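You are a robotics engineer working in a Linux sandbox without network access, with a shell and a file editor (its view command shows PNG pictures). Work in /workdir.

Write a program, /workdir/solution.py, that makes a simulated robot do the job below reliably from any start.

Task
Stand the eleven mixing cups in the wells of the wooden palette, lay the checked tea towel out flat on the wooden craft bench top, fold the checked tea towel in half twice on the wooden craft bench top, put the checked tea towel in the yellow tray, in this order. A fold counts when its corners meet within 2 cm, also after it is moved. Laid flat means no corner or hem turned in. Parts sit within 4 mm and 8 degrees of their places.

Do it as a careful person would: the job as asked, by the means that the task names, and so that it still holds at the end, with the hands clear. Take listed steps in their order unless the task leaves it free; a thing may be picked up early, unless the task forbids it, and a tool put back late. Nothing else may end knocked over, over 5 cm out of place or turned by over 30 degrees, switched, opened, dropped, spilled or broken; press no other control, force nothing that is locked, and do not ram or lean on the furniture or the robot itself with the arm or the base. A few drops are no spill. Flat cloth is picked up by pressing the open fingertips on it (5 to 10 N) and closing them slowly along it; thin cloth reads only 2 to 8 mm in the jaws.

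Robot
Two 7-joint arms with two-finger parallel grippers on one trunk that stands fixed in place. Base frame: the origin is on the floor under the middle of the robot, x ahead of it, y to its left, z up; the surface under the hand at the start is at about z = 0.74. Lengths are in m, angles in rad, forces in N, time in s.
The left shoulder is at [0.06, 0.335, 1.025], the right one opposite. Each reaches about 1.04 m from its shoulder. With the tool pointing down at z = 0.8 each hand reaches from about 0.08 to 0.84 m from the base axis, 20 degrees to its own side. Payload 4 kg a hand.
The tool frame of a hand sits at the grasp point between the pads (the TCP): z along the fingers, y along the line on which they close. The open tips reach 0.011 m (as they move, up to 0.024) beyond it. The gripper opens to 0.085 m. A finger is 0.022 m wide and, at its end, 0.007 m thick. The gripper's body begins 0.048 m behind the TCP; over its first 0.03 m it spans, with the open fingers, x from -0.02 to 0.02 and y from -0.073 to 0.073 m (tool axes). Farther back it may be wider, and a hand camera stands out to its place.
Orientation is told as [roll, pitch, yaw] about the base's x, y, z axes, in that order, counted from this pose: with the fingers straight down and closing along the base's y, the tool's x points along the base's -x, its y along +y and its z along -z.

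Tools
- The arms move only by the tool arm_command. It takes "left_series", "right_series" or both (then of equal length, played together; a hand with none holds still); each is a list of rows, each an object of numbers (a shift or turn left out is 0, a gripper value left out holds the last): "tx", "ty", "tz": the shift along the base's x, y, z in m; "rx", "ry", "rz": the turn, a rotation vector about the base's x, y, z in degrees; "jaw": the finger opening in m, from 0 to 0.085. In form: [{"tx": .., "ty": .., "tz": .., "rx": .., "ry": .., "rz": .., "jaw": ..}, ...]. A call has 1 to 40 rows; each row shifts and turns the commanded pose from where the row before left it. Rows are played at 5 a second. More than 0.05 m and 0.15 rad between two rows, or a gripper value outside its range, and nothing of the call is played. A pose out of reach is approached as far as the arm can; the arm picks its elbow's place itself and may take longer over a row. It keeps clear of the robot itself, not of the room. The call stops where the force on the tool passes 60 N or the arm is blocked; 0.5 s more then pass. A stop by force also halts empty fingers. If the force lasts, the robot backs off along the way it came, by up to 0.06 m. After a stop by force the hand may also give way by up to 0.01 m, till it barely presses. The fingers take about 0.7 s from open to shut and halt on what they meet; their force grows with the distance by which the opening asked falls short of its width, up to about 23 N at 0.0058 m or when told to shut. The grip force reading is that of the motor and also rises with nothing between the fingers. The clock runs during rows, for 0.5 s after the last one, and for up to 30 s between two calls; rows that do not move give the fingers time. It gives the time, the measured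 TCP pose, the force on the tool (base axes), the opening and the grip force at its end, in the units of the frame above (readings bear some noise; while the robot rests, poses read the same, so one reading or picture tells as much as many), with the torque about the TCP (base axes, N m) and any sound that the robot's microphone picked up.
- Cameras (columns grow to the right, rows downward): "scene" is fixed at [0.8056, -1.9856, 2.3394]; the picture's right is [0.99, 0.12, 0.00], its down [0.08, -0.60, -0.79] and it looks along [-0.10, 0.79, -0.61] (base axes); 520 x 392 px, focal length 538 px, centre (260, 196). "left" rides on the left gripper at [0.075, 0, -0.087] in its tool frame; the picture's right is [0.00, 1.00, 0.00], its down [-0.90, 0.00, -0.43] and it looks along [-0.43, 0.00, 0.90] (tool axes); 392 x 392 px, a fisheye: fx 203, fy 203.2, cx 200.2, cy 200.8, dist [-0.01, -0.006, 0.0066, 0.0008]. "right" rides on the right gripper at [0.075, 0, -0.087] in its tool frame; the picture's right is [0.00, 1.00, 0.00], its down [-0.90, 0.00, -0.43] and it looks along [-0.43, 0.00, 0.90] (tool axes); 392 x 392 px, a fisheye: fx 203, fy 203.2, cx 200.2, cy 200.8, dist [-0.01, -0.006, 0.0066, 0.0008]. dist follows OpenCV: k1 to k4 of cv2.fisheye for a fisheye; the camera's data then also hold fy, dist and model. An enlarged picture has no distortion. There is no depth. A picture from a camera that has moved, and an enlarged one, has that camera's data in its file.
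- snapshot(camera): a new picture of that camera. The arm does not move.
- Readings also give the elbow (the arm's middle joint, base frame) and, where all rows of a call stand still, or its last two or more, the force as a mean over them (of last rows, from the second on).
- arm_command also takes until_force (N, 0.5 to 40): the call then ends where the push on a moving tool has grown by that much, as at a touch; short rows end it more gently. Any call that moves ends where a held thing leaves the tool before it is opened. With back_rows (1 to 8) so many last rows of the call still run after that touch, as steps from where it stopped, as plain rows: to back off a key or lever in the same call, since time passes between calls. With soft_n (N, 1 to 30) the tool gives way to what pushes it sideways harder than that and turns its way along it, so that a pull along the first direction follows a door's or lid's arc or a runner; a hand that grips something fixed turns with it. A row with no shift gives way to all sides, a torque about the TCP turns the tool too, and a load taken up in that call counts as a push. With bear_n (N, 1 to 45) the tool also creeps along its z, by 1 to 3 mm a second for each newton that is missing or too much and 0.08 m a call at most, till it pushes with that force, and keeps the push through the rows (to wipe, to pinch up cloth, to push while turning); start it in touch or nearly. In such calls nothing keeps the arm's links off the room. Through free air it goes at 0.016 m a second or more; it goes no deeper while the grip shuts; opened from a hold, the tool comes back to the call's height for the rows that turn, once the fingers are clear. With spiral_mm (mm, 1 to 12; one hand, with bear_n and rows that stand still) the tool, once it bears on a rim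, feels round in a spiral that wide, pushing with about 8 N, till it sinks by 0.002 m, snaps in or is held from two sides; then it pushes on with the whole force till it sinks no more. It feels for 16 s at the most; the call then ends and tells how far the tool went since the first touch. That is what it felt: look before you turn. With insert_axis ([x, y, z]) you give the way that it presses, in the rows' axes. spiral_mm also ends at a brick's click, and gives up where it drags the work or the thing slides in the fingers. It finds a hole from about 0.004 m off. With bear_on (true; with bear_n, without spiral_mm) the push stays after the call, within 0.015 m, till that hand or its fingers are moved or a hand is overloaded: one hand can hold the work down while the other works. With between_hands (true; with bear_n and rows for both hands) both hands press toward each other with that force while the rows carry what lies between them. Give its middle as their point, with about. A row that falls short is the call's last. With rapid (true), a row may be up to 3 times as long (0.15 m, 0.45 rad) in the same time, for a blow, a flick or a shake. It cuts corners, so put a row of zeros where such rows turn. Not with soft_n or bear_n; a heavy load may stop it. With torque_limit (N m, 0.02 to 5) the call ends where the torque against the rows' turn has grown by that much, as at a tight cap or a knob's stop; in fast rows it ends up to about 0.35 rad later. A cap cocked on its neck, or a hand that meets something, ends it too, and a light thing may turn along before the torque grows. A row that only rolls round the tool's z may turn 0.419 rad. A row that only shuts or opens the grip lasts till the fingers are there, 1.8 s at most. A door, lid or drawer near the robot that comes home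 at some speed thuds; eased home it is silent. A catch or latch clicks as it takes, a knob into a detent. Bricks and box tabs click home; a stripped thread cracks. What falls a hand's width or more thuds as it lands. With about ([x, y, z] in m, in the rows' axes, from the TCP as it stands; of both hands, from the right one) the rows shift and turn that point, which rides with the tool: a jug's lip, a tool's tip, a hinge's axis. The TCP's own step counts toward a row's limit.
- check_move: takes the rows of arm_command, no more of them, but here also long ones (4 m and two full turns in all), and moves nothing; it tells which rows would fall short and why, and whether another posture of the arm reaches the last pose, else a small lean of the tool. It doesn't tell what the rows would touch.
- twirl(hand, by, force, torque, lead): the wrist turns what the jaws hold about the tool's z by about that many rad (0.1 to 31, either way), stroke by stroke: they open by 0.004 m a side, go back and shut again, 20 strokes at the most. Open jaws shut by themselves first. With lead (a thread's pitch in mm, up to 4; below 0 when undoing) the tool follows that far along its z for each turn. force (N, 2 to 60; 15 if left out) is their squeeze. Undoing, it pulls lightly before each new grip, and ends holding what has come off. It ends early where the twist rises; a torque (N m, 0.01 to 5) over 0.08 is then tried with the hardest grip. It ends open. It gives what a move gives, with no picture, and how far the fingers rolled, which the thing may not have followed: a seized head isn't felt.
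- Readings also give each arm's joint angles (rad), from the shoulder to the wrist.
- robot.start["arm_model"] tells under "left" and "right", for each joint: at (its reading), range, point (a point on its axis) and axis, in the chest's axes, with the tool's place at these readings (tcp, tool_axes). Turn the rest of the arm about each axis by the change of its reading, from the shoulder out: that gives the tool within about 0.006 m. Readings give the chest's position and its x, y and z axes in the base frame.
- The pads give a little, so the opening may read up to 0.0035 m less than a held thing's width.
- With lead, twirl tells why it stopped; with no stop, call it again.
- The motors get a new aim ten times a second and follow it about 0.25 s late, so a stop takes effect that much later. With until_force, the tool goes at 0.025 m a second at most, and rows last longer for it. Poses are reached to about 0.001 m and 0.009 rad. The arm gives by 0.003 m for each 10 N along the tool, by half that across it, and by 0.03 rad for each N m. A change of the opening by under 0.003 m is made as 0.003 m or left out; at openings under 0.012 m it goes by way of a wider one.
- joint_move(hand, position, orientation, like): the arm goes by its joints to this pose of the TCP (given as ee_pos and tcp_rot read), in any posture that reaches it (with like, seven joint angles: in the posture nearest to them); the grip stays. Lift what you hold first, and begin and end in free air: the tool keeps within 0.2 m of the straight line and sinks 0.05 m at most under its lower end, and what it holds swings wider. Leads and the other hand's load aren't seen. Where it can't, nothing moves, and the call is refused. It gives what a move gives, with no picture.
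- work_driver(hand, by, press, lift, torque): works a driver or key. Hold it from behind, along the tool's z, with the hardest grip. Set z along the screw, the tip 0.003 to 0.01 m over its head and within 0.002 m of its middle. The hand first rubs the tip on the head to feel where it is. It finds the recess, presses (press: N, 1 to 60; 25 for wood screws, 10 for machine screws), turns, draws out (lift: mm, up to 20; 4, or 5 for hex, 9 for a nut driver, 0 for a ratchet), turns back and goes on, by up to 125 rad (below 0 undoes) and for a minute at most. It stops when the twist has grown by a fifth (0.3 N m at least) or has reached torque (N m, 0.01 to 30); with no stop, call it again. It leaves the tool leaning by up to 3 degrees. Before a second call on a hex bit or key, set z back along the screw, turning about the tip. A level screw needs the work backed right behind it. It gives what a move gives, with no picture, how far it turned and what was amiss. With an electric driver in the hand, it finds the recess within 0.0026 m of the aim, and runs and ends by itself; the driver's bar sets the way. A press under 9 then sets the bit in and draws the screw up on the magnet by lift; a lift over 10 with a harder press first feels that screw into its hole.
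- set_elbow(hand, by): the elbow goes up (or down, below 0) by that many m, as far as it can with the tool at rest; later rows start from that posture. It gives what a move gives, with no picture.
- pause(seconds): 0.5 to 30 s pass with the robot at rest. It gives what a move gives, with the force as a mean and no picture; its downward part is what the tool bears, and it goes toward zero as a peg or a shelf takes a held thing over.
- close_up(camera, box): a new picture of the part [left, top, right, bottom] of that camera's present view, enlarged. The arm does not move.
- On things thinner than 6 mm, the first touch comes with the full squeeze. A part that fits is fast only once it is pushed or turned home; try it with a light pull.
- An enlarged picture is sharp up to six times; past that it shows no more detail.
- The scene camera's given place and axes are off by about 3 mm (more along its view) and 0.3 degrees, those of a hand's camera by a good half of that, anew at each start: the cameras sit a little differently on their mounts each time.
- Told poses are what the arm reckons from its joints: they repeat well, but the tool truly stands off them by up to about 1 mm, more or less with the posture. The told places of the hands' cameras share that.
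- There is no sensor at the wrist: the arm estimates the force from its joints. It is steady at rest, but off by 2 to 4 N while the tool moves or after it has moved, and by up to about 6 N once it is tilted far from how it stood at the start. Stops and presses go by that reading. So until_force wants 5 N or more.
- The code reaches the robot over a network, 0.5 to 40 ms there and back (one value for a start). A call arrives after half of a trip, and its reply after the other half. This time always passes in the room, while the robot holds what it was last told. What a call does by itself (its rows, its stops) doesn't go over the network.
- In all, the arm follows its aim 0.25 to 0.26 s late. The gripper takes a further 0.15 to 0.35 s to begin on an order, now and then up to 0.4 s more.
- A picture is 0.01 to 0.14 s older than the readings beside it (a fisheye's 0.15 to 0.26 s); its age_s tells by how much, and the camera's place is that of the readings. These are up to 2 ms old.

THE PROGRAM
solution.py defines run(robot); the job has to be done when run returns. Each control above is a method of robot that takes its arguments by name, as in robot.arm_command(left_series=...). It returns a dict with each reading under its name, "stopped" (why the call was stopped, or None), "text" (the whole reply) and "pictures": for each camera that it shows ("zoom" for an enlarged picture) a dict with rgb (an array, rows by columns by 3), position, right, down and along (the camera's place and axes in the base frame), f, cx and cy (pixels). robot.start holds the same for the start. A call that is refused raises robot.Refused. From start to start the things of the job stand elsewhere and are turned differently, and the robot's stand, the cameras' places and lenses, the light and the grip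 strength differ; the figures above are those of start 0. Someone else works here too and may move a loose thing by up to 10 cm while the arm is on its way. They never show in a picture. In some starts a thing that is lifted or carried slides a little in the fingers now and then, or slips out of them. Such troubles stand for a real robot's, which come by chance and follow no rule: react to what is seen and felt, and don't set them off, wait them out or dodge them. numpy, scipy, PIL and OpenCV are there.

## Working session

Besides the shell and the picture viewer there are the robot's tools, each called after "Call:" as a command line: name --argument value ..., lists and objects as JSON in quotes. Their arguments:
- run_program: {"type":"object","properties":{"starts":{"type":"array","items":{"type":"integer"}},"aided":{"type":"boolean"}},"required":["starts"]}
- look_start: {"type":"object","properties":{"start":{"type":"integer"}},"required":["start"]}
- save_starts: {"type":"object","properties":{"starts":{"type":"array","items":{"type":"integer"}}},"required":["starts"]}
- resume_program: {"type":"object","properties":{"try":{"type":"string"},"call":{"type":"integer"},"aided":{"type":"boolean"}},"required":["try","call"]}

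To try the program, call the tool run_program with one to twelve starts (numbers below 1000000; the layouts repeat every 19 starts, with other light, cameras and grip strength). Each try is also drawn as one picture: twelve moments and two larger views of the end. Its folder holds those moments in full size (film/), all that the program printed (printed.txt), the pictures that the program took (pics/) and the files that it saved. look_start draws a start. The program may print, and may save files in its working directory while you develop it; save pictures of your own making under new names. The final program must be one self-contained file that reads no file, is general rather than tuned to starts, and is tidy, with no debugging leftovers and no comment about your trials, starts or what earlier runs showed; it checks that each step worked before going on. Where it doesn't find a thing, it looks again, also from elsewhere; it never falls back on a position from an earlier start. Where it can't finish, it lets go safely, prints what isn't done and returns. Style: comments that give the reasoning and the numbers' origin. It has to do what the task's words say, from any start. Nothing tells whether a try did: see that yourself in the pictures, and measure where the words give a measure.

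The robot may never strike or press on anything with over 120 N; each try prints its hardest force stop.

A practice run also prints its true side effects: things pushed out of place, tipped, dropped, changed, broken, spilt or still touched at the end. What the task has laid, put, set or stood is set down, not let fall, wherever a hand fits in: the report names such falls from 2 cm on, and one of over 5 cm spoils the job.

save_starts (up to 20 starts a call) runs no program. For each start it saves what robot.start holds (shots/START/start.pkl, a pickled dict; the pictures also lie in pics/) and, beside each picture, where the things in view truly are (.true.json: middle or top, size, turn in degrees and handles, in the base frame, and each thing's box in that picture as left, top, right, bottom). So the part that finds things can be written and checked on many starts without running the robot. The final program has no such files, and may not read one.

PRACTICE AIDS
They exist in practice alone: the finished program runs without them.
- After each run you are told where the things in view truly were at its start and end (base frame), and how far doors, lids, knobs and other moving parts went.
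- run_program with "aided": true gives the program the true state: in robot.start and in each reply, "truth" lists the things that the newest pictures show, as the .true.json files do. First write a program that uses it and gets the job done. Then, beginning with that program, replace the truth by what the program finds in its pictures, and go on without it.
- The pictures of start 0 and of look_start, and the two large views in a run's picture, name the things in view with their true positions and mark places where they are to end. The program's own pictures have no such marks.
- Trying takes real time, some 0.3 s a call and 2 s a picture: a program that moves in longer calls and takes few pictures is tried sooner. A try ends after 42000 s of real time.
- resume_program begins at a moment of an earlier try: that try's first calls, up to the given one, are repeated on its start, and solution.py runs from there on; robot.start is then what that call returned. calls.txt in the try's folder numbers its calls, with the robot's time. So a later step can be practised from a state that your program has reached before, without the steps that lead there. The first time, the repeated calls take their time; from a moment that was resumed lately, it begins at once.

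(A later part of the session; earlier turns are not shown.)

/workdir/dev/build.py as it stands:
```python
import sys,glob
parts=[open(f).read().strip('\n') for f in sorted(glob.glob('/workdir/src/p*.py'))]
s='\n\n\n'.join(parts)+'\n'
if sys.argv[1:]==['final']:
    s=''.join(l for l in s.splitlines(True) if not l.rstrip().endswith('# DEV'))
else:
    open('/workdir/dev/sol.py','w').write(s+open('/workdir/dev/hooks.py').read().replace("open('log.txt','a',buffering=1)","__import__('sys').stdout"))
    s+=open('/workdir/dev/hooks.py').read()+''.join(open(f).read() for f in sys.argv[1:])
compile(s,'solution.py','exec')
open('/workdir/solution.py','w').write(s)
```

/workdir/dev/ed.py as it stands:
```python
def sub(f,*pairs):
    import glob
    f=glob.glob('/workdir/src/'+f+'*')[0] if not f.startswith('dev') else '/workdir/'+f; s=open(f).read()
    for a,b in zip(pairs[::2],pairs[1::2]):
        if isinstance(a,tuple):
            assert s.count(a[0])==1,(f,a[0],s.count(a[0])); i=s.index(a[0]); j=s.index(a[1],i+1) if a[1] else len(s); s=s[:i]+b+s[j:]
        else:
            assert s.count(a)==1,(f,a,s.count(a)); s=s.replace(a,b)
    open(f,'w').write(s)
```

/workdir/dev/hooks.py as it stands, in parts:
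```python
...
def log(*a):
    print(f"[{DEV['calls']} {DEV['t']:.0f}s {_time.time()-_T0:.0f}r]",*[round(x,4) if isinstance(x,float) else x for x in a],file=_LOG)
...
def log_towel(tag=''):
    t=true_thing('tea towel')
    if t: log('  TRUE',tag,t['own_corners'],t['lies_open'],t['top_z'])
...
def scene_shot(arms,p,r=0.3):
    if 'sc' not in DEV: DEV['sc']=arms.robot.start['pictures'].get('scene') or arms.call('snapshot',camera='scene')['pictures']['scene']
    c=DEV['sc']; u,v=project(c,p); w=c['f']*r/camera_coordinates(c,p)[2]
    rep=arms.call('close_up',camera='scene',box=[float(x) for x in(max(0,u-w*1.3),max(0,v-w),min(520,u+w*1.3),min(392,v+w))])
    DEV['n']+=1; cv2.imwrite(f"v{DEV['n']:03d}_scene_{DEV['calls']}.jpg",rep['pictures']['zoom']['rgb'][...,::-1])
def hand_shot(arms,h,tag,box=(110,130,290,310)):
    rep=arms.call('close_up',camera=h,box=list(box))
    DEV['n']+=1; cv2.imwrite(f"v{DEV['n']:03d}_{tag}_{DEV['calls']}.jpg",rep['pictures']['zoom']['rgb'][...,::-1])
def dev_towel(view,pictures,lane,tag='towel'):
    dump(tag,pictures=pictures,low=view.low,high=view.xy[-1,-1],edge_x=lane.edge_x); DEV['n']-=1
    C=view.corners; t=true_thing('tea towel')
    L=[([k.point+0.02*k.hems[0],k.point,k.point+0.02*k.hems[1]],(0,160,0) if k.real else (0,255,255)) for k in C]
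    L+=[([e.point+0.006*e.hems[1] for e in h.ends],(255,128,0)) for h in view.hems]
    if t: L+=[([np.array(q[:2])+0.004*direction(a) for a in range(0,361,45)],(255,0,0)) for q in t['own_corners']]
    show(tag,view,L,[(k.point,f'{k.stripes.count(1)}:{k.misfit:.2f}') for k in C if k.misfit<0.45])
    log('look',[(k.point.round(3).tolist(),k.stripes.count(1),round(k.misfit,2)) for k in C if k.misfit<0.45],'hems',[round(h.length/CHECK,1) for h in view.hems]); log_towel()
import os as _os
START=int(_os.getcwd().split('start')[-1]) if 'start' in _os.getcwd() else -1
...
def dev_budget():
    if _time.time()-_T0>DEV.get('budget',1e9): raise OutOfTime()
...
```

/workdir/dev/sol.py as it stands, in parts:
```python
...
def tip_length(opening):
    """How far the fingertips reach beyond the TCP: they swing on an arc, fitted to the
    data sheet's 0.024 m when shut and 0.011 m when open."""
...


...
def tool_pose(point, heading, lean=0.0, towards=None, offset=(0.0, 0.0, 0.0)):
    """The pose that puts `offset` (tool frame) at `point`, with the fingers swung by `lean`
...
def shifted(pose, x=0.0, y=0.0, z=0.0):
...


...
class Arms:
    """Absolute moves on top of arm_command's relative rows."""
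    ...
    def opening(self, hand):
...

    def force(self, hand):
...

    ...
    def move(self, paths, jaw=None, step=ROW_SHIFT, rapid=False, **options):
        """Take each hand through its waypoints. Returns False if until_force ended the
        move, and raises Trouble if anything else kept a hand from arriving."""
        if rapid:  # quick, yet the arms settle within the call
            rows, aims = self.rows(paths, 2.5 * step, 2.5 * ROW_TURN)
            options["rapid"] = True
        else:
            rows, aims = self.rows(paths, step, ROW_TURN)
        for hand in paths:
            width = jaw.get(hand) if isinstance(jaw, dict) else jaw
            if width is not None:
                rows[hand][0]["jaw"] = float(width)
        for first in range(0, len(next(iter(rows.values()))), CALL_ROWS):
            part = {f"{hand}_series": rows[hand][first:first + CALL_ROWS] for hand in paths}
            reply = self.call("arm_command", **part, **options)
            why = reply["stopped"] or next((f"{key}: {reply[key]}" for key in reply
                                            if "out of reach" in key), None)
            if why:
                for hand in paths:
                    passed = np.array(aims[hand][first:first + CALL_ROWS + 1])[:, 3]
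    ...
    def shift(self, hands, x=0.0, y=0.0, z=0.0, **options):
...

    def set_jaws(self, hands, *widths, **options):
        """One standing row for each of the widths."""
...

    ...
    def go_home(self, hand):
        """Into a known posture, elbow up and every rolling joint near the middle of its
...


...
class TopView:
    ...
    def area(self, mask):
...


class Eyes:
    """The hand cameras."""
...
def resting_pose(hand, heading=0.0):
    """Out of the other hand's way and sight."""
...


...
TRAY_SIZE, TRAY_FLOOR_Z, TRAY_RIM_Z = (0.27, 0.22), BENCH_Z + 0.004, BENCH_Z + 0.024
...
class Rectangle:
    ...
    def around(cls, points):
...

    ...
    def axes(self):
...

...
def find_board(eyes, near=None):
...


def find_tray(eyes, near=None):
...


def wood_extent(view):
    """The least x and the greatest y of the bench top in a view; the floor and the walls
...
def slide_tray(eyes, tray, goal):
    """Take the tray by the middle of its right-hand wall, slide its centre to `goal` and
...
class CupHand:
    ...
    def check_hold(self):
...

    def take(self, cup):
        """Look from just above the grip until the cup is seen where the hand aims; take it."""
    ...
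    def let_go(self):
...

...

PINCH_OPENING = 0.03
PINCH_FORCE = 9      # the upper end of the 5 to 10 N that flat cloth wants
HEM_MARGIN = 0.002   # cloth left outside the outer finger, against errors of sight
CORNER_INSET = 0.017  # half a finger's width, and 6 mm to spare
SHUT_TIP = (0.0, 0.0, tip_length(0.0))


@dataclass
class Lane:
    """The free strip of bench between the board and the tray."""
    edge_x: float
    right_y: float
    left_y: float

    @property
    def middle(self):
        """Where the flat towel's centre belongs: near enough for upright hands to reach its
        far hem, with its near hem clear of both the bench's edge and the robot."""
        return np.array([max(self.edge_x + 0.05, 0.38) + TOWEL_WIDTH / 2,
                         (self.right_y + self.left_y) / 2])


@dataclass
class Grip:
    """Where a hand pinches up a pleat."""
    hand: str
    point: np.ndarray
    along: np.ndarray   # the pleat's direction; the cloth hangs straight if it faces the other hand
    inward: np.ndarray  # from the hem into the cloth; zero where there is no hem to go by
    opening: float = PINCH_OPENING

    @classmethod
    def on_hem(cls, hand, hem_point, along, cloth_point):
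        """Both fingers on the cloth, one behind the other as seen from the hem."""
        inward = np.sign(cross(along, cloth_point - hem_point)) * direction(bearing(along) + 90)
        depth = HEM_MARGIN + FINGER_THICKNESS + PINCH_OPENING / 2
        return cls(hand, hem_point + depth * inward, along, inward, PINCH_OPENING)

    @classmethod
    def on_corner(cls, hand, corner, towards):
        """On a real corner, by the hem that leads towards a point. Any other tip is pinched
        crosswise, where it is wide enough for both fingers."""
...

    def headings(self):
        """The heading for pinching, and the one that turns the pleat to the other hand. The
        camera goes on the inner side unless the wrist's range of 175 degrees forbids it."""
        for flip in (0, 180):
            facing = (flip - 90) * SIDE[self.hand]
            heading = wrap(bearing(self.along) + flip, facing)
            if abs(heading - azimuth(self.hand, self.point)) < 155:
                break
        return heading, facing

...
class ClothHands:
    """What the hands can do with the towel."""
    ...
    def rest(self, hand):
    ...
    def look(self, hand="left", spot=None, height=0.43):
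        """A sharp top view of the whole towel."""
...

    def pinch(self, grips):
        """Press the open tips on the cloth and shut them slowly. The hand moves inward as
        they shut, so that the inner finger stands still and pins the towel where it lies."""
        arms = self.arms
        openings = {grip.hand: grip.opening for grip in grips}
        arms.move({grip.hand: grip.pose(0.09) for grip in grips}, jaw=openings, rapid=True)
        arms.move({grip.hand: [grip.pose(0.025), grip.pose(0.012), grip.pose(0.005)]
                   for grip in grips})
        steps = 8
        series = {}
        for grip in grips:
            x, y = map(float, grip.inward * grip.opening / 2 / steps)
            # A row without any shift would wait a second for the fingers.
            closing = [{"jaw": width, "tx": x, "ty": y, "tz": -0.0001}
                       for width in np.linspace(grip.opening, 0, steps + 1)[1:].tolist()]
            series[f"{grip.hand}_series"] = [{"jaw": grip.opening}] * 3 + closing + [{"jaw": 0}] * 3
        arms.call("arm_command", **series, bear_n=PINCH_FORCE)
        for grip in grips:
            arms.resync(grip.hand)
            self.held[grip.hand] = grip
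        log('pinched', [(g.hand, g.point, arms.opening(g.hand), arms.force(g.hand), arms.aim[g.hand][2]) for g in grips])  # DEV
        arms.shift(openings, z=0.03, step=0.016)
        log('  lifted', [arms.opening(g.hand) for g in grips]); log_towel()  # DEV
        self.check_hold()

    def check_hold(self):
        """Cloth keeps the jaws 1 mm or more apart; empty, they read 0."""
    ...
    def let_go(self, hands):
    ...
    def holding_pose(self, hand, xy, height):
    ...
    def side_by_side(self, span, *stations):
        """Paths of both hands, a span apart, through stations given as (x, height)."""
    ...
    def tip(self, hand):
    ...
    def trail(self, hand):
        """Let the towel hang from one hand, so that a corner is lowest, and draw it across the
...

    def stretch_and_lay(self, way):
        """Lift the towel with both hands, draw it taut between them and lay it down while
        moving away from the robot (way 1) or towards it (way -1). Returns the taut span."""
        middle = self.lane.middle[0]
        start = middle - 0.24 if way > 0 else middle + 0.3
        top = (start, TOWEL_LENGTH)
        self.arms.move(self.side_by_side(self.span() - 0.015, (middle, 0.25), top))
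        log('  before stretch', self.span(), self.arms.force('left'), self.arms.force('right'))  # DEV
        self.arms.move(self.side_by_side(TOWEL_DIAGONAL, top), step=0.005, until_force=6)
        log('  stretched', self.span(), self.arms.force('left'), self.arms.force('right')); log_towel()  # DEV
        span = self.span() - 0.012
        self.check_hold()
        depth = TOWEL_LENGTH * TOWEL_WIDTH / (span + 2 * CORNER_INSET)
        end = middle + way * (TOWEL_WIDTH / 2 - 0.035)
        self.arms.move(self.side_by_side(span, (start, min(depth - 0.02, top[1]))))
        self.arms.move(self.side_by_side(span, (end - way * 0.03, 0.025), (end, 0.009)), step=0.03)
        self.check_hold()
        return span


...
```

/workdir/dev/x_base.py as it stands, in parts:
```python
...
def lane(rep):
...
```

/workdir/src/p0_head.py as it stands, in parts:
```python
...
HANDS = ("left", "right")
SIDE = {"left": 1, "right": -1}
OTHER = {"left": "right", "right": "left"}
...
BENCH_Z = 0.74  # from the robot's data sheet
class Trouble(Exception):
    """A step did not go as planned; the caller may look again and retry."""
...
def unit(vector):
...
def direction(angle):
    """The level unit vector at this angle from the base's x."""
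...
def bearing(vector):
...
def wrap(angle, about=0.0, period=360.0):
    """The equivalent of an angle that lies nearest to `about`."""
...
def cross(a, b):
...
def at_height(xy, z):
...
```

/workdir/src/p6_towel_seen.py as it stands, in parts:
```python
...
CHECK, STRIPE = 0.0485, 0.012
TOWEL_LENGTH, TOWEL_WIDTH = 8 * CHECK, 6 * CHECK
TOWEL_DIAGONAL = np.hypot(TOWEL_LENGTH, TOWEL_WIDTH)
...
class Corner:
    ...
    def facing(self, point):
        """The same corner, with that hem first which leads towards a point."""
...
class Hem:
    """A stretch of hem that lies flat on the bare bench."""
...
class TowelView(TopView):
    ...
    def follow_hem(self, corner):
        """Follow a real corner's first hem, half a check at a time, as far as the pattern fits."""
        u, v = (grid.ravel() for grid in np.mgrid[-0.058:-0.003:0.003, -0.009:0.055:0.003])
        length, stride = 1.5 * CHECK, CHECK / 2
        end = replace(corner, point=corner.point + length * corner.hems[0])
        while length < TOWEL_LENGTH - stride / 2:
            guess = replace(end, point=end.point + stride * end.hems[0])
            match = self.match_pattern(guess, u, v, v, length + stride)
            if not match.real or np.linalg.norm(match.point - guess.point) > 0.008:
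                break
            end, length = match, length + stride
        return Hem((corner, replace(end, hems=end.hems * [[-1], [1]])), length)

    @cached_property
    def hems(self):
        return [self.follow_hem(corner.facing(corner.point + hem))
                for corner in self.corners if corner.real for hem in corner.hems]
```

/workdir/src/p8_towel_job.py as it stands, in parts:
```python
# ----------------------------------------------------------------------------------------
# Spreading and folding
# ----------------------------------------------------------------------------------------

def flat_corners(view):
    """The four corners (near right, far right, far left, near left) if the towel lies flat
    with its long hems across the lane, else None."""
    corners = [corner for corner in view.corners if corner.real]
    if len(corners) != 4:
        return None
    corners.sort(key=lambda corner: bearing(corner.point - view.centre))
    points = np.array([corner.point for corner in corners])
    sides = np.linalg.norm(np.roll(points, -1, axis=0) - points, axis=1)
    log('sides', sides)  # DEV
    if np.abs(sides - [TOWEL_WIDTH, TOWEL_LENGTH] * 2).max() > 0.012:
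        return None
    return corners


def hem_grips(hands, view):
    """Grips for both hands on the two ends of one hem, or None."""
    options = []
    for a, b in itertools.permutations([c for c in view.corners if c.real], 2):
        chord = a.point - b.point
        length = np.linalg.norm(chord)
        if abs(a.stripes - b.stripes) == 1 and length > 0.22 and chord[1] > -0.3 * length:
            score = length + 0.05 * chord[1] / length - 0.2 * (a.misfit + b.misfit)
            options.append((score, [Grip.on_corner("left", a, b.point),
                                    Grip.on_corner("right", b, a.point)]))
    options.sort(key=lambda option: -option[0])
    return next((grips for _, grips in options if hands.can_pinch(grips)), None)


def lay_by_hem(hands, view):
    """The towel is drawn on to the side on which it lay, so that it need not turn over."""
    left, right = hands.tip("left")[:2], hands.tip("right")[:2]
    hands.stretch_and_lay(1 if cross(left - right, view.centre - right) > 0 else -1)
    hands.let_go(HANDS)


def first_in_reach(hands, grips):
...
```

View /workdir/view/m.jpg

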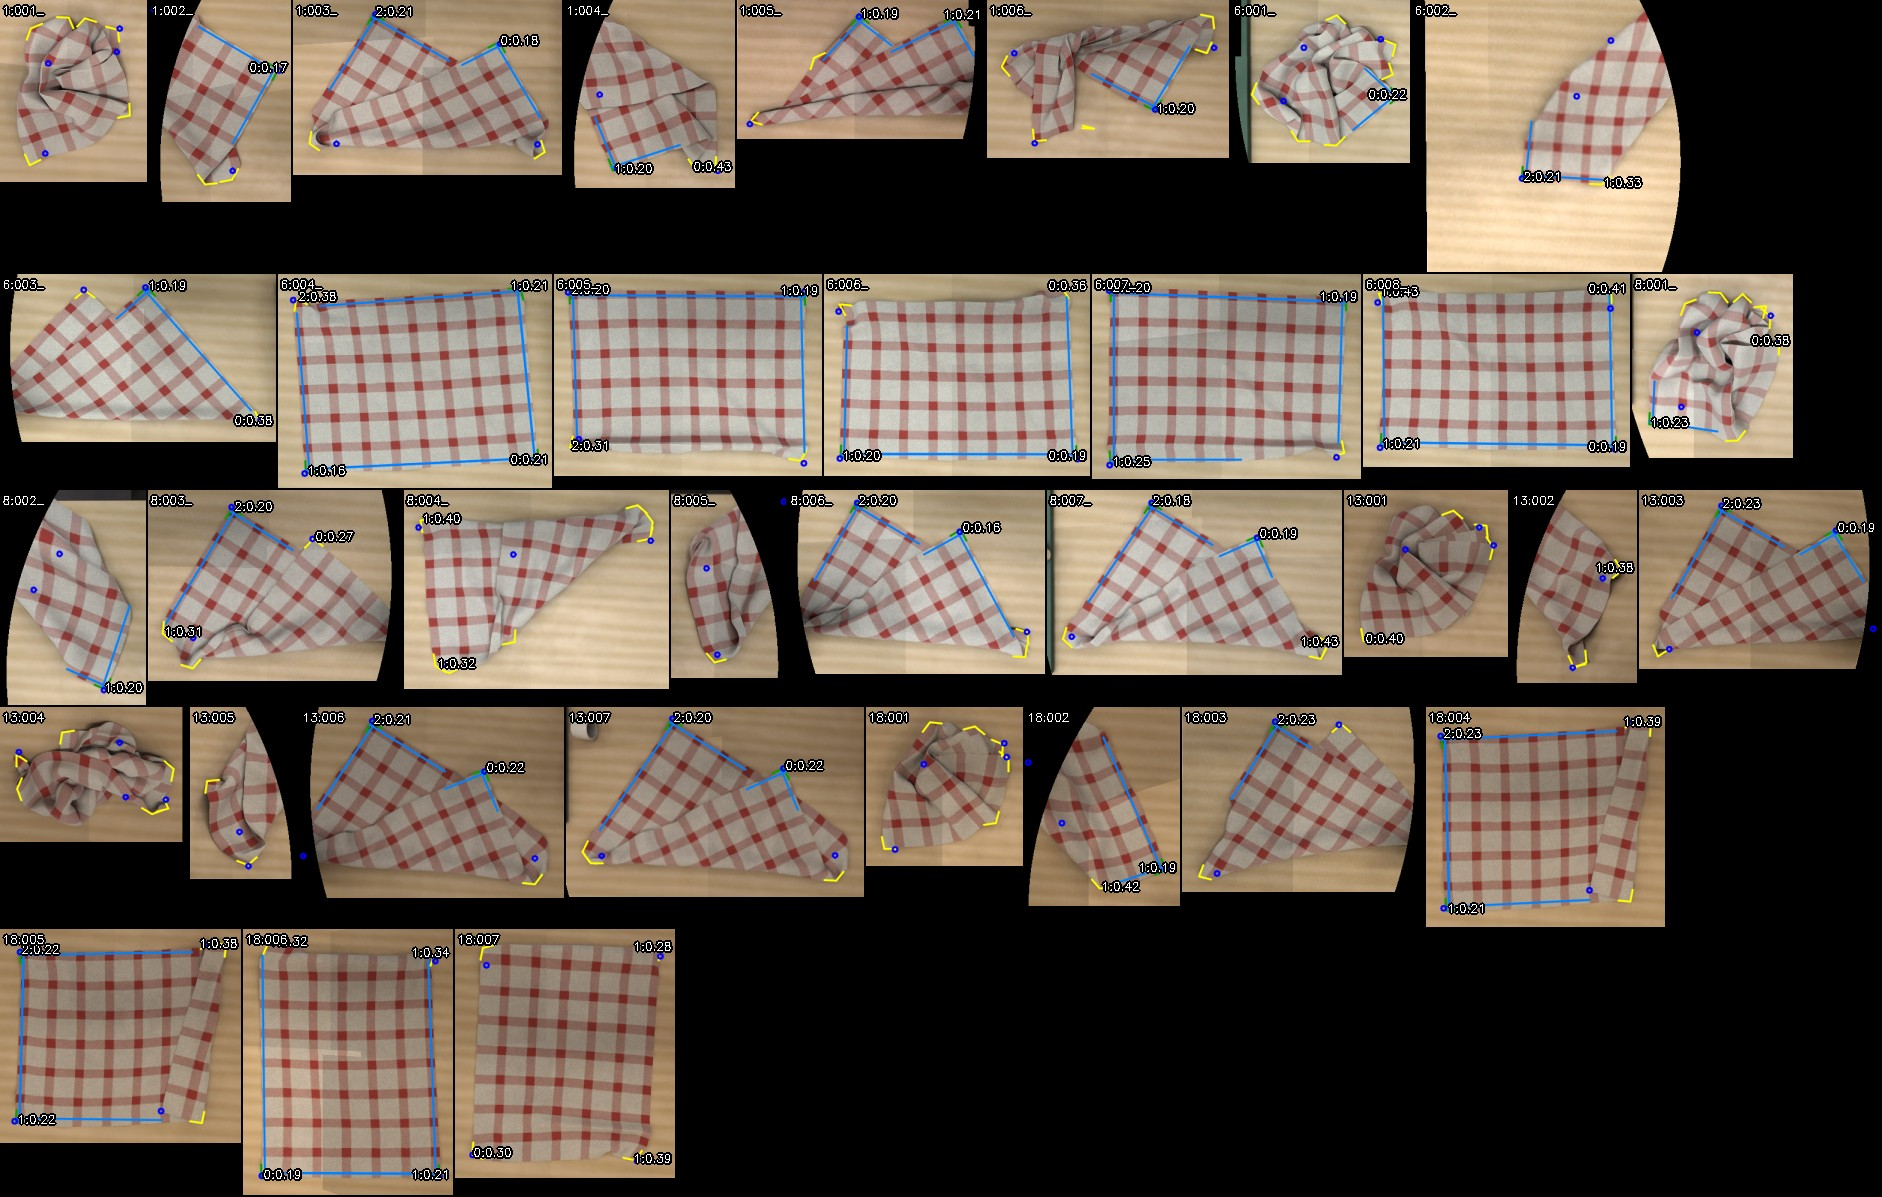

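```bash
cd /workdir && python3 - <<'E'
import sys; sys.path.insert(0,'dev')
from ed import sub
sub('p7',
('PINCH_OPENING = 0.03','    def headings'),'''PINCH_FORCE = 9       # the upper end of the 5 to 10 N that flat cloth wants
CORNER_INSET = 0.017  # half a finger's width, and 6 mm to spare
SHUT_TIP = (0.0, 0.0, tip_length(0.0))


@dataclass
class Lane:
    """The free strip of bench between the board and the tray."""
    edge_x: float
    right_y: float
    left_y: float

    @property
    def middle(self):
        """Where the flat towel's centre belongs: near enough for upright hands to reach its
        far hem, and with room to slide it about between the bench's edge and its near hem."""
        return np.array([max(self.edge_x + 0.085, 0.41) + TOWEL_WIDTH / 2,
                         (self.right_y + self.left_y) / 2])


@dataclass
class Grip:
    """Where a hand pinches up a pleat."""
    hand: str
    point: np.ndarray
    along: np.ndarray   # the pleat's direction; the cloth hangs straight if it faces the other hand
    inward: np.ndarray  # from the hem into the cloth; zero where there is no hem to go by
    opening: float
    flap: float = 0.0   # the cloth between the hem and the inner finger

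    @classmethod
    def on_hem(cls, hand, hem_point, along, cloth_point, opening=0.03, flap=0.039):
        """One finger behind the other as seen from the hem."""
        inward = np.sign(cross(along, cloth_point - hem_point)) * direction(bearing(along) + 90)
        return cls(hand, hem_point + (flap - opening / 2) * inward, along, inward, opening, flap)

    @classmethod
    def on_corner(cls, hand, corner, **size):
        """On a real corner, by its first hem. Any other tip is pinched crosswise, where it is
        wide enough for both fingers."""
        if not corner.real:
            return cls(hand, corner.point + 0.045 * corner.inward, corner.inward, np.zeros(2), 0.055)
        along, across = corner.hems
        return cls.on_hem(hand, corner.point + CORNER_INSET * along, along, corner.point + across, **size)

''',
('    def pinch(self','        steps = 8'),'''    def approach(self, grips):
        self.arms.move({grip.hand: grip.pose(0.09) for grip in grips}, rapid=True,
                       jaw={grip.hand: grip.opening for grip in grips})
        self.arms.move({grip.hand: [grip.pose(0.025), grip.pose(0.012), grip.pose(0.005)]
                        for grip in grips})

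    def slide(self, grips, *shifts):
        """Press the open tips on the cloth and slide it: it clings to them better than to the
        bench. Each of the shifts holds one vector for each grip, counted from its start."""
        self.approach(grips)
        hands = [grip.hand for grip in grips]
        self.arms.set_jaws(hands, *[grips[0].opening] * 3, bear_n=6)
        self.arms.move({hand: [shifted(self.arms.aim[hand], *shift) for shift in path]
                        for hand, *path in zip(hands, *shifts)}, step=0.015, bear_n=6)
        log('slid', [self.arms.force(h) for h in hands])  # DEV
        self.arms.shift(hands, z=0.08)

    def pinch(self, grips):
        """Press the open tips on the cloth and shut them slowly. The hand moves inward as
        they shut, so that the inner finger stands still and pins the towel where it lies."""
        arms = self.arms
        self.approach(grips)
''',
"arms.shift(openings, z=0.03, step=0.016)","arms.shift([grip.hand for grip in grips], z=0.02, step=0.011)",
('    def stretch_and_lay',None),'''    def hang(self, way, span):
        """Lift the towel clear with both hands, at the place from which it will be laid."""
        middle = self.lane.middle[0]
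        top = (middle - 0.26 if way > 0 else middle + 0.26, TOWEL_LENGTH)
        self.arms.move(self.side_by_side(span, (middle, 0.25), top))
        self.check_hold()
        return top

    def stretch(self, way):
        """Hang the towel and draw it taut; returns a span at which it is just slack again."""
        top = self.hang(way, self.span() - 0.015)
        self.arms.move(self.side_by_side(TOWEL_DIAGONAL, top), step=0.005, until_force=6)
        log('  stretched', self.span(), self.arms.force('left'), self.arms.force('right')); log_towel()  # DEV
        self.check_hold()
        return self.span() - 0.012

    def lay(self, way, span, depth, end):
        """Lay down the towel, which hangs `depth` low, while the hands move to x = `end`: away
        from the robot (way 1) or towards it (way -1)."""
        start = self.tip("left")[0]
        var = dev_choice('lay')  # DEV
        last = [(end - way * 0.03, 0.025), (end, 0.009)] if var == 0 else [(end + way * 0.01, 0.035), (end - way * 0.005, 0.012)]
        self.arms.move(self.side_by_side(span, (start, depth - 0.02), *last), step=0.03)
        log_towel('laid')  # DEV
        self.check_hold()
        self.let_go(HANDS)
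''')
sub('p1','''        for hand in paths:
            # Readings scatter''','''        for hand in paths:
            if "bear_n" in options:  # the tool has crept off the path
                self.samples[hand] = 0
            # Readings scatter''')
open('src/p8_towel_job.py','w').write('''# ----------------------------------------------------------------------------------------
# Spreading and folding
# ----------------------------------------------------------------------------------------

SMOOTHING = 0.07  # rolls out a hem that is tucked under by half of that


def flat_corners(view):
    """The four corners (near right, far right, far left, near left) if the towel lies flat
    with its long hems across the lane, else None."""
    corners = [corner for corner in view.corners if corner.real]
    if len(corners) != 4:
        return None
    corners.sort(key=lambda corner: bearing(corner.point - view.centre))
    points = np.array([corner.point for corner in corners])
    sides = np.linalg.norm(np.roll(points, -1, axis=0) - points, axis=1)
    log('sides', sides, view.area(view.cloth) / TOWEL_LENGTH / TOWEL_WIDTH)  # DEV
    if np.abs(sides - [TOWEL_WIDTH, TOWEL_LENGTH] * 2).max() > 0.012:
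        return None
    return points


def first_in_reach(hands, options):
    """The first set of grips that the hands can take."""
    return next(filter(hands.can_pinch, options), None)


def hem_grips(hem):
    """The ways to take a hem's ends with the arms uncrossed, the straighter one first."""
    for a, b in sorted(itertools.permutations(hem.ends), key=lambda ends: -ends[0].point[1]):
        if a.point[1] - b.point[1] > -0.3 * hem.length:
            yield [Grip.on_corner("left", a), Grip.on_corner("right", b)]


def lay_by_hem(hands, grips):
    """Hung by one hem, the towel falls open, and it is then drawn on to the side on which it
    lay. All of it comes to lie flat but for the hem in the hands."""
    left, right = grips
    way = 1 if cross(left.point - right.point, left.inward) > 0 else -1
    span = np.linalg.norm(left.point - right.point) - 0.004
    reach = TOWEL_WIDTH / 2 + SMOOTHING if span > TOWEL_WIDTH - 0.02 else TOWEL_LENGTH / 2
    depth = TOWEL_WIDTH if span > TOWEL_WIDTH - 0.02 else TOWEL_LENGTH
    log('== by hem', span, way)  # DEV
    hands.pinch(grips)
    hands.hang(way, span)
    hands.lay(way, span, depth, hands.lane.middle[0] + way * (reach - left.flap))


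def smooth(hands, grips):
    """Slide the towel to its place by its flat long hem, so that the other one trails and
    rolls out. Unlike a pinch, this leaves no crease."""
    left, right = grips
    log('== smooth')  # DEV
    span = np.linalg.norm(left.point - right.point)
    x = hands.lane.middle[0] - np.sign(left.inward[0]) * (TOWEL_WIDTH / 2 - 0.024)
    y = hands.lane.right_y + 0.04 + TOWEL_LENGTH / 2
    shifts = np.array([(x, y + SIDE[grip.hand] * span / 2) - grip.point for grip in grips])
    hands.slide(grips, shifts / 2 + [0.0, 0.025], shifts)


def unravel(hands, view, skip):
    """Make a heap show a hem: hung by any tip, the towel's lowest point is a corner, and
    stretched between these two it drops two more corners, with their hems."""
    def jut(corner):
        return np.linalg.norm(corner.point - view.centre) - 0.15 * corner.misfit

    def take_tip(options):
        grips = first_in_reach(hands, options)
        if not grips:
            raise Trouble("no tip of the towel is within reach")
        if not hands.held:
            hands.rest(OTHER[grips[0].hand])
        hands.pinch(grips)
        return grips[0].hand

    log('== unravel')  # DEV
    options = [[Grip.on_corner(hand, corner.facing(view.centre))]
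               for corner in sorted(view.corners, key=jut, reverse=True)
               for hand in (HANDS if corner.point[1] > view.centre[1] else HANDS[::-1])]
    first = take_tip(options[2 * skip:] + options)
    start, end = hands.trail(first)
    trailing = hands.look(OTHER[first], start + 0.3 * (end - start), 0.33).corners
    trailing.sort(key=lambda corner: corner.point @ unit(end - start) - 0.05 * corner.real)
    take_tip([Grip.on_corner(OTHER[first], corner.facing(corner.point + [0, SIDE[first]]))]
             for corner in trailing[:2])
    hands.lay(1, hands.stretch(1), TOWEL_WIDTH, hands.lane.middle[0] + 0.12)


def recover(hands):
    """Lay down whatever still hangs from a hand, and let go."""
    for hand in list(hands.held):
        if hands.arms.opening(hand) < 0.0005 or len(hands.held) == 2:
            hands.let_go([hand])
            hands.rest(hand)
    for hand in list(hands.held):
        if hands.tip(hand)[2] > BENCH_Z + 0.05:
            hands.arms.move({hand: hands.holding_pose(hand, hands.lane.middle, 0.03)})
        hands.let_go([hand])


def spread(hands):
    """Get the towel flat and return its corners."""
    misses, smoothed = 0, False
    for _ in range(20):
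        try:
            recover(hands)
            view = hands.look()
            corners = flat_corners(view)
            if corners is not None and smoothed:
                return corners
            dev_budget()  # DEV
            hems = sorted((hem for hem in view.hems if hem.length > 4.2 * CHECK),
                          key=lambda hem: -hem.length)[misses // 2:]
            grips = first_in_reach(hands, (grips for hem in hems for grips in hem_grips(hem)))
            nearly = (view.area(view.cloth) > 0.8 * TOWEL_LENGTH * TOWEL_WIDTH and grips
                      and grips[0].point[1] - grips[1].point[1] > TOWEL_LENGTH - 0.07)
            smoothed = bool(nearly) and not smoothed
            if smoothed:
                smooth(hands, smoothing_grips(hands, view) or grips)
            elif grips:
                lay_by_hem(hands, grips)
            else:
                unravel(hands, view, misses)
            misses = 0
        except Trouble as trouble:
            log('TROUBLE', trouble)  # DEV
            misses += 1
    raise Trouble("the towel does not lie flat")


def smoothing_grips(hands, view):
    """On the long hem that leads on the towel's way to its place."""
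    way = hands.lane.middle[0] - view.centre[0]
    return first_in_reach(hands, (grips for hem in view.hems for grips in hem_grips(hem)
                                  if hem.length > 7.2 * CHECK and grips[0].inward[0] * way < 0))


def fold_over(hands, grips, targets):
    """Carry pinched hem points over to their targets."""
    lean, sweep = dev_choice('release')  # DEV
    hands.pinch(grips)
    paths = {}
    for grip, target in zip(grips, targets):
        start = hands.tip(grip.hand)[:2]
        end = target - grip.flap * grip.inward
        rise = 0.45 * np.linalg.norm(end - start)
        paths[grip.hand] = [
            tool_pose(at_height(start + part * (end - start), BENCH_Z + height), grip.headings()[0],
                      lean * part, bearing(-grip.inward), SHUT_TIP)
            for part, height in ((0.4, rise), (0.6, rise), (0.9, 0.04), (1.0, 0.016 + lean * 0.0003))]
    hands.arms.move(paths, step=0.02)
    log('  targets', targets, 'tips', [hands.tip(h) for h in paths], [hands.arms.opening(h) for h in paths])  # DEV
    hand_shot(hands.arms, 'left', 'held'); scene_shot(hands.arms, hands.tip('left'), 0.2); log_towel('before release')  # DEV
    hands.check_hold()
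    if sweep:
        hands.arms.move({g.hand: shifted(hands.arms.aim[g.hand], *(sweep * g.inward)) for g in grips}, jaw=0.05, step=0.004) if 0 else None
        hands.arms.set_jaws(list(paths), 0.04)
        hands.arms.move({g.hand: shifted(hands.arms.aim[g.hand], *(sweep * g.inward)) for g in grips}, step=0.02)
    hands.let_go(paths)


def fold_lengthwise(hands, corners):
    near_right, far_right, far_left, near_left = corners
    far, near = unit(far_left - far_right), unit(near_left - near_right)
    log('== fold 1'); size = dev_choice('size1')  # DEV
    grips = [Grip.on_hem("left", far_left - CORNER_INSET * far, -far, near_left, *size),
             Grip.on_hem("right", far_right + CORNER_INSET * far, far, near_right, *size)]
    fold_over(hands, grips, [near_left - CORNER_INSET * near, near_right + CORNER_INSET * near])


def fold_crosswise(hands, view):
    strip = Rectangle.around(view.edge)
    log('== fold 2', strip); size = dev_choice('size2')  # DEV
    along = direction(wrap(strip.angle, 90, 180))
    across = direction(bearing(along) - 90)
    end, middle = along * strip.size[0] / 2, strip.centre - dev_choice('off2') * across
    grip = Grip.on_hem("left", middle + end, across, middle, *size)
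    fold_over(hands, [grip], [middle - end])


def put_in_tray(hands, view, tray):
    """Hang the folded towel by its last fold, so that its layers hang alike, and lay it along
    the tray with its open end trailing."""
    packet = Rectangle.around(view.edge)
    log('== carry', packet); size = dev_choice('size3')  # DEV
    along = direction(wrap(packet.angle, 90, 180))
    grip = Grip.on_hem("left", packet.centre + along * packet.size[0] / 2,
                       direction(bearing(along) - 90), packet.centre, *size)
    hands.pinch([grip])
    hanging = packet.size[0] - grip.flap
    start, way = hands.tip("left")[:2], tray.axes[0]
    tail = tray.centre - way * packet.size[0] / 2
    before, after = grip.headings()[0], tray.angle - 90

    def pose(xy, z, heading):
        return tool_pose(at_height(xy, z), heading, offset=SHUT_TIP)

    hands.arms.move({"left": [pose(start, BENCH_Z + hanging / 2, before),
                              pose(start, TRAY_RIM_Z + hanging + 0.015, before)]}, step=0.025)
    scene_shot(hands.arms, hands.tip('left') - [0, 0, 0.08], 0.2); log_towel('hanging')  # DEV
    hands.arms.move({"left": [pose(tail - 0.01 * way, TRAY_RIM_Z + hanging + 0.015, after)]}, step=0.025)
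    hands.check_hold()
    hands.arms.move({"left": [pose(tail, TRAY_FLOOR_Z + hanging, after),
                              pose(tail + (hanging + 0.005) * way, TRAY_FLOOR_Z + 0.035, after),
                              pose(tail + (hanging - 0.005) * way, TRAY_FLOOR_Z + 0.014, after)]}, step=0.02)
    hands.check_hold()
    log_towel('laid')  # DEV
    hands.let_go(["left"])
''')
open('dev/y3.py','w').write('''
OPT=dict(lay=[0,1],release=[(0,0),(0,0.05),(20,0),(20,0.05)],size1=[(0.03,0.039),(0.03,0.032),(0.036,0.034)],
  size2=[(0.03,0.039),(0.04,0.038)],off2=[0,0.025],size3=[(0.045,0.042),(0.04,0.052)])
def dev_choice(k):
    o=OPT[k]; i=IDX+DEV.get('n_'+k,0); DEV['n_'+k]=DEV.get('n_'+k,0)+1
    if k in('off2',): i//=2
    if k in('size3',): i//=3
    v=o[i%len(o)]; log('  VARIANT',k,v); return v
IDX=START%19
def lane_test(arms,eyes):
    board,view=find_board(eyes); ex=wood_extent(view)
    arms.move({'right':resting_pose('right',90)},rapid=True)
    home,view=find_tray(eyes)
    yb=board.corners[:,1].max(); dy=yb+0.51-home.corners[:,1].min()
    tray=slide_tray(eyes,home,home.centre+[0,dy])
    return ClothHands(eyes,Lane(ex[0],yb,tray.corners[:,1].min())),home,tray
def run(robot):
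    arms=Arms(robot); eyes=Eyes(arms)
    for h in HANDS[::-1]: arms.go_home(h)
    DEV['budget']=2000
    try:
        hands,home,tray=lane_test(arms,eyes); log(hands.lane,home,tray)
        C=spread(hands); log('FLAT')
        fold_lengthwise(hands,C); v=hands.look()
        fold_crosswise(hands,v); v=hands.look()
        gap=home.corners[:,1].min()-v.edge[:,1].max()
        tray=slide_tray(eyes,tray,home.centre+[0,np.clip(0.04-gap,0,0.1)])
        put_in_tray(hands,v,tray); v=hands.look('left',tray.centre,0.33)
    except (Trouble,OutOfTime) as e: log('END',repr(e))
''')
E
python3 dev/build.py dev/y3.py && N=70 python3 dev/mock.py 8
```

```text
[6 15s 1r] green board Rectangle(centre=array([ 0.5587, -0.48  ]), angle=0.0, size=(0.3465, 0.267))
[8 16s 1r] green board Rectangle(centre=array([ 0.5603, -0.48  ]), angle=0.0, size=(0.348, 0.267))
[11 18s 2r] yellow tray Rectangle(centre=array([0.5905, 0.0919]), angle=61.14434051513672, size=(0.2216764831542969, 0.21811053466796876))
[13 19s 2r] yellow tray Rectangle(centre=array([0.6141, 0.0789]), angle=-29.109851837158203, size=(0.2715036926269531, 0.22164385986328125))
[23 29s 2r] yellow tray Rectangle(centre=array([0.614 , 0.3269]), angle=-29.001705169677734, size=(0.27137957763671877, 0.22148428344726562))
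[23 29s 2r] Lane(edge_x=0.3524731503579953, right_y=-0.345, left_y=0.1652513122666194) Rectangle(centre=array([0.6141, 0.0789]), angle=-29.109851837158203, size=(0.27, 0.
[29 30s 4r] look [([0.524, -0.191], 2, 0.04), ([0.645, -0.09], 2, 0.15)] hems [3.5, 2.5, 2.5, 3.0]
[29 30s 4r] == unravel
[34 37s 4r] pinched [('right', array([ 0.5215, -0.1618]), 0.003, array([0, 0, 0]), 0.7676150714416512)]
[35 38s 4r]   lifted [0.003]
[43 48s 6r] look [([0.524, -0.191], 2, 0.05), ([0.645, -0.09], 2, 0.15)] hems [3.5, 2.5, 2.5, 3.0]
[47 53s 6r] pinched [('left', array([ 0.6163, -0.0822]), 0.003, array([0, 0, 0]), 0.7676150714416512)]
[48 54s 6r]   lifted [0.003]
[50 61s 6r]   stretched 0.485 [0 0 0] [0 0 0]
[50 61s 6r]   VARIANT lay 0
[59 69s 8r] look [([0.512, -0.247], 2, 0.05), ([0.704, -0.086], 2, 0.07), ([0.383, -0.093], 2, 0.13), ([0.575, 0.068], 2, 0.15)] hems [5.0, 4.0, 4.0, 5.0, 4.0, 5.0, 5.0, 
[59 69s 8r] sides [0.2006 0.2504 0.2008 0.2506] 0.4408
[60 69s 8r] == by hem 0.2015 1
[63 75s 8r] pinched [('left', array([ 0.667 , -0.0854]), 0.003, array([0, 0, 0]), 0.7696642317260223), ('right', array([ 0.5095, -0.2174]), 0.003, array([0, 0, 0]), 0.767
[64 76s 8r]   lifted [0.003, 0.003]
[65 80s 8r]   VARIANT lay 1
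[74 88s 10r] look [([0.735, 0.053], 0, 0.04), ([0.735, -0.233], 1, 0.04), ([0.355, -0.231], 1, 0.36), ([0.355, 0.052], 0, 0.36)] hems [8.0, 6.0, 6.0, 8.0]
[75 88s 10r] == by hem 0.2494 1
[78 94s 10r] pinched [('left', array([0.7108, 0.0365]), 0.003, array([0, 0, 0]), 0.7676150714416512), ('right', array([ 0.7108, -0.2169]), 0.003, array([0, 0, 0]), 0.7676
[79 94s 10r]   lifted [0.003, 0.003]
[80 98s 10r]   VARIANT lay 0
[89 106s 13r] look [([0.393, 0.096], 0, 0.04), ([0.68, 0.106], 1, 0.04), ([0.407, -0.286], 1, 0.05), ([0.693, -0.276], 2, 0.05)] hems [8.0, 6.0, 6.0, 8.0, 6.0, 8.0, 8.0, 
[89 106s 13r] sides [0.2867 0.3822 0.2867 0.3825] 0.97
[91 106s 13r] == smooth
[95 111s 13r] slid [array([0, 0, 0]), array([0, 0, 0])]
[102 114s 15r] look [([0.393, 0.096], 0, 0.04), ([0.68, 0.106], 1, 0.04), ([0.407, -0.286], 1, 0.05), ([0.693, -0.276], 2, 0.05)] hems [8.0, 6.0, 6.0, 8.0, 6.0, 8.0, 8.0,
[102 114s 15r] sides [0.2867 0.3822 0.2867 0.3825] 0.9701
[102 114s 15r] FLAT
[102 114s 15r] == fold 1
[102 114s 15r]   VARIANT size1 (0.036, 0.034)
[102 114s 15r]   VARIANT release (0, 0)
[105 119s 15r] pinched [('left', array([0.6645, 0.0885]), 0.003, array([0, 0, 0]), 0.76708877434123), ('right', array([ 0.6767, -0.2595]), 0.003, array([0, 0, 0]), 0.7670
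[106 120s 15r]   lifted [0.003, 0.003]
[107 124s 15r]   targets [array([0.394 , 0.0793]), array([ 0.4062, -0.269 ])] tips [array([0.428 , 0.0805, 0.756 ]), array([ 0.4401, -0.2678,  0.756 ])] [0.003, 0.003]
[117 127s 18r] look [([0.393, 0.098], 0, 0.04), ([0.407, -0.284], 1, 0.04), ([0.537, 0.103], 1, 0.04), ([0.55, -0.279], 2, 0.05)] hems [8.0, 3.0, 3.0, 8.0, 3.0, 8.0, 8.0,
[117 127s 18r] == fold 2 Rectangle(centre=array([ 0.4717, -0.09  ]), angle=-88.02506601810455, size=(0.38232452392578126, 0.1436387939453125))
[117 127s 18r]   VARIANT size2 (0.03, 0.039)
[117 127s 18r]   VARIANT off2 0
[117 127s 18r]   VARIANT release (0, 0.05)
[120 133s 18r] pinched [('left', array([0.466, 0.077]), 0.003, array([0, 0, 0]), 0.7676150714416512)]
[121 134s 18r]   lifted [0.003]
[122 139s 18r]   targets [array([ 0.4783, -0.2811])] tips [array([ 0.477 , -0.2421,  0.756 ])] [0.003]
[134 144s 20r] look [([0.397, -0.093], 0, 0.04), ([0.403, -0.284], 1, 0.04), ([0.54, -0.088], 1, 0.04), ([0.547, -0.279], 2, 0.05)] hems [4.0, 3.0, 3.0, 4.0, 3.0, 4.0, 4.
[144 154s 20r] yellow tray Rectangle(centre=array([0.6141, 0.1138]), angle=-29.054603576660156, size=(0.27142584228515626, 0.22145318603515626))
[144 154s 20r] == carry Rectangle(centre=array([ 0.4716, -0.1855]), angle=-87.99746680259705, size=(0.1911559143066406, 0.1434298095703125))
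[144 154s 20r]   VARIANT size3 (0.045, 0.042)
[147 160s 20r] pinched [('left', array([ 0.469 , -0.1095]), 0.003, array([0, 0, 0]), 0.765970730523653)]
[148 161s 20r]   lifted [0.003]
[160 172s 22r] look [([0.732, 0.13], 0, 0.05), ([0.663, 0.006], 1, 0.06), ([0.565, 0.222], 1, 0.06), ([0.496, 0.098], 2, 0.07)] hems [4.0, 3.0, 3.0, 4.0, 3.0, 4.0, 4.0, 3
mock time 172.40000000000003
```

```bash
cd /workdir && python3 - <<'E'
import sys; sys.path.insert(0,'dev')
from ed import sub
sub('p6','''            end, length = match, length + stride
        return Hem((corner, replace(end, hems=end.hems * [[-1], [1]])), length)
''','''            end, length = match, length + stride
            yield Hem((corner, replace(end, hems=end.hems * [[-1], [1]])), length)
''','''        return [self.follow_hem(corner.facing(corner.point + hem))
                for corner in self.corners if corner.real for hem in corner.hems]
''','''        """Every flat stretch that starts at a real corner, the longest first."""
        found = [hem for corner in self.corners if corner.real for along in corner.hems
                 for hem in self.follow_hem(corner.facing(corner.point + along))]
        return sorted(found, key=lambda hem: -hem.length)
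''')
sub('p8','''            hems = sorted((hem for hem in view.hems if hem.length > 4.2 * CHECK),
                          key=lambda hem: -hem.length)[misses // 2:]
''','''            hems = [hem for hem in view.hems if hem.length > 4.2 * CHECK][misses:]
''','''        hands.arms.move({g.hand: shifted(hands.arms.aim[g.hand], *(sweep * g.inward)) for g in grips}, jaw=0.05, step=0.004) if 0 else None
''','')
sub('dev/hooks.py',"[round(h.length/CHECK,1) for h in view.hems]","list({(id(h.ends[0])):round(h.length/CHECK,1) for h in view.hems[::-1]}.values())")
E
python3 dev/build.py dev/y3.py && for s in 0 4 11; do N=200 python3 dev/mock.py $s | grep -e '==' -e END -e TROUB -e mock -e Error | cut -c1-80; done
```

```text
[29 29s 4r] == unravel
[60 68s 8r] == by hem 0.2014 1
[75 86s 10r] == by hem 0.3211 -1
[91 107s 12r] == smooth
[102 115s 14r] == fold 1
[117 129s 16r] == fold 2 Rectangle(centre=array([0.4717, 0.06  ]), angle=-88.009
[144 156s 18r] == carry Rectangle(centre=array([ 0.4717, -0.0355]), angle=-88.02
mock time 173.40000000000003
[29 29s 4r] == unravel
[60 68s 6r] == by hem 0.2015 1
[75 86s 8r] == by hem 0.3211 1
[91 107s 10r] == smooth
[102 115s 11r] == fold 1
[117 129s 14r] == fold 2 Rectangle(centre=array([0.4717, 0.0101]), angle=-87.990
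[144 155s 16r] == carry Rectangle(centre=array([ 0.4717, -0.0855]), angle=-87.99
mock time 172.80000000000004
[29 30s 4r] == unravel
[60 69s 7r] == by hem 0.2014 1
[75 87s 9r] == by hem 0.3449 -1
[91 107s 11r] == smooth
[102 114s 13r] == fold 1
[119 130s 15r] == fold 2 Rectangle(centre=array([ 0.4517, -0.0899]), angle=-88.0
[144 155s 17r] == carry Rectangle(centre=array([ 0.4517, -0.1856]), angle=-88.02
mock time 172.00000000000003
```

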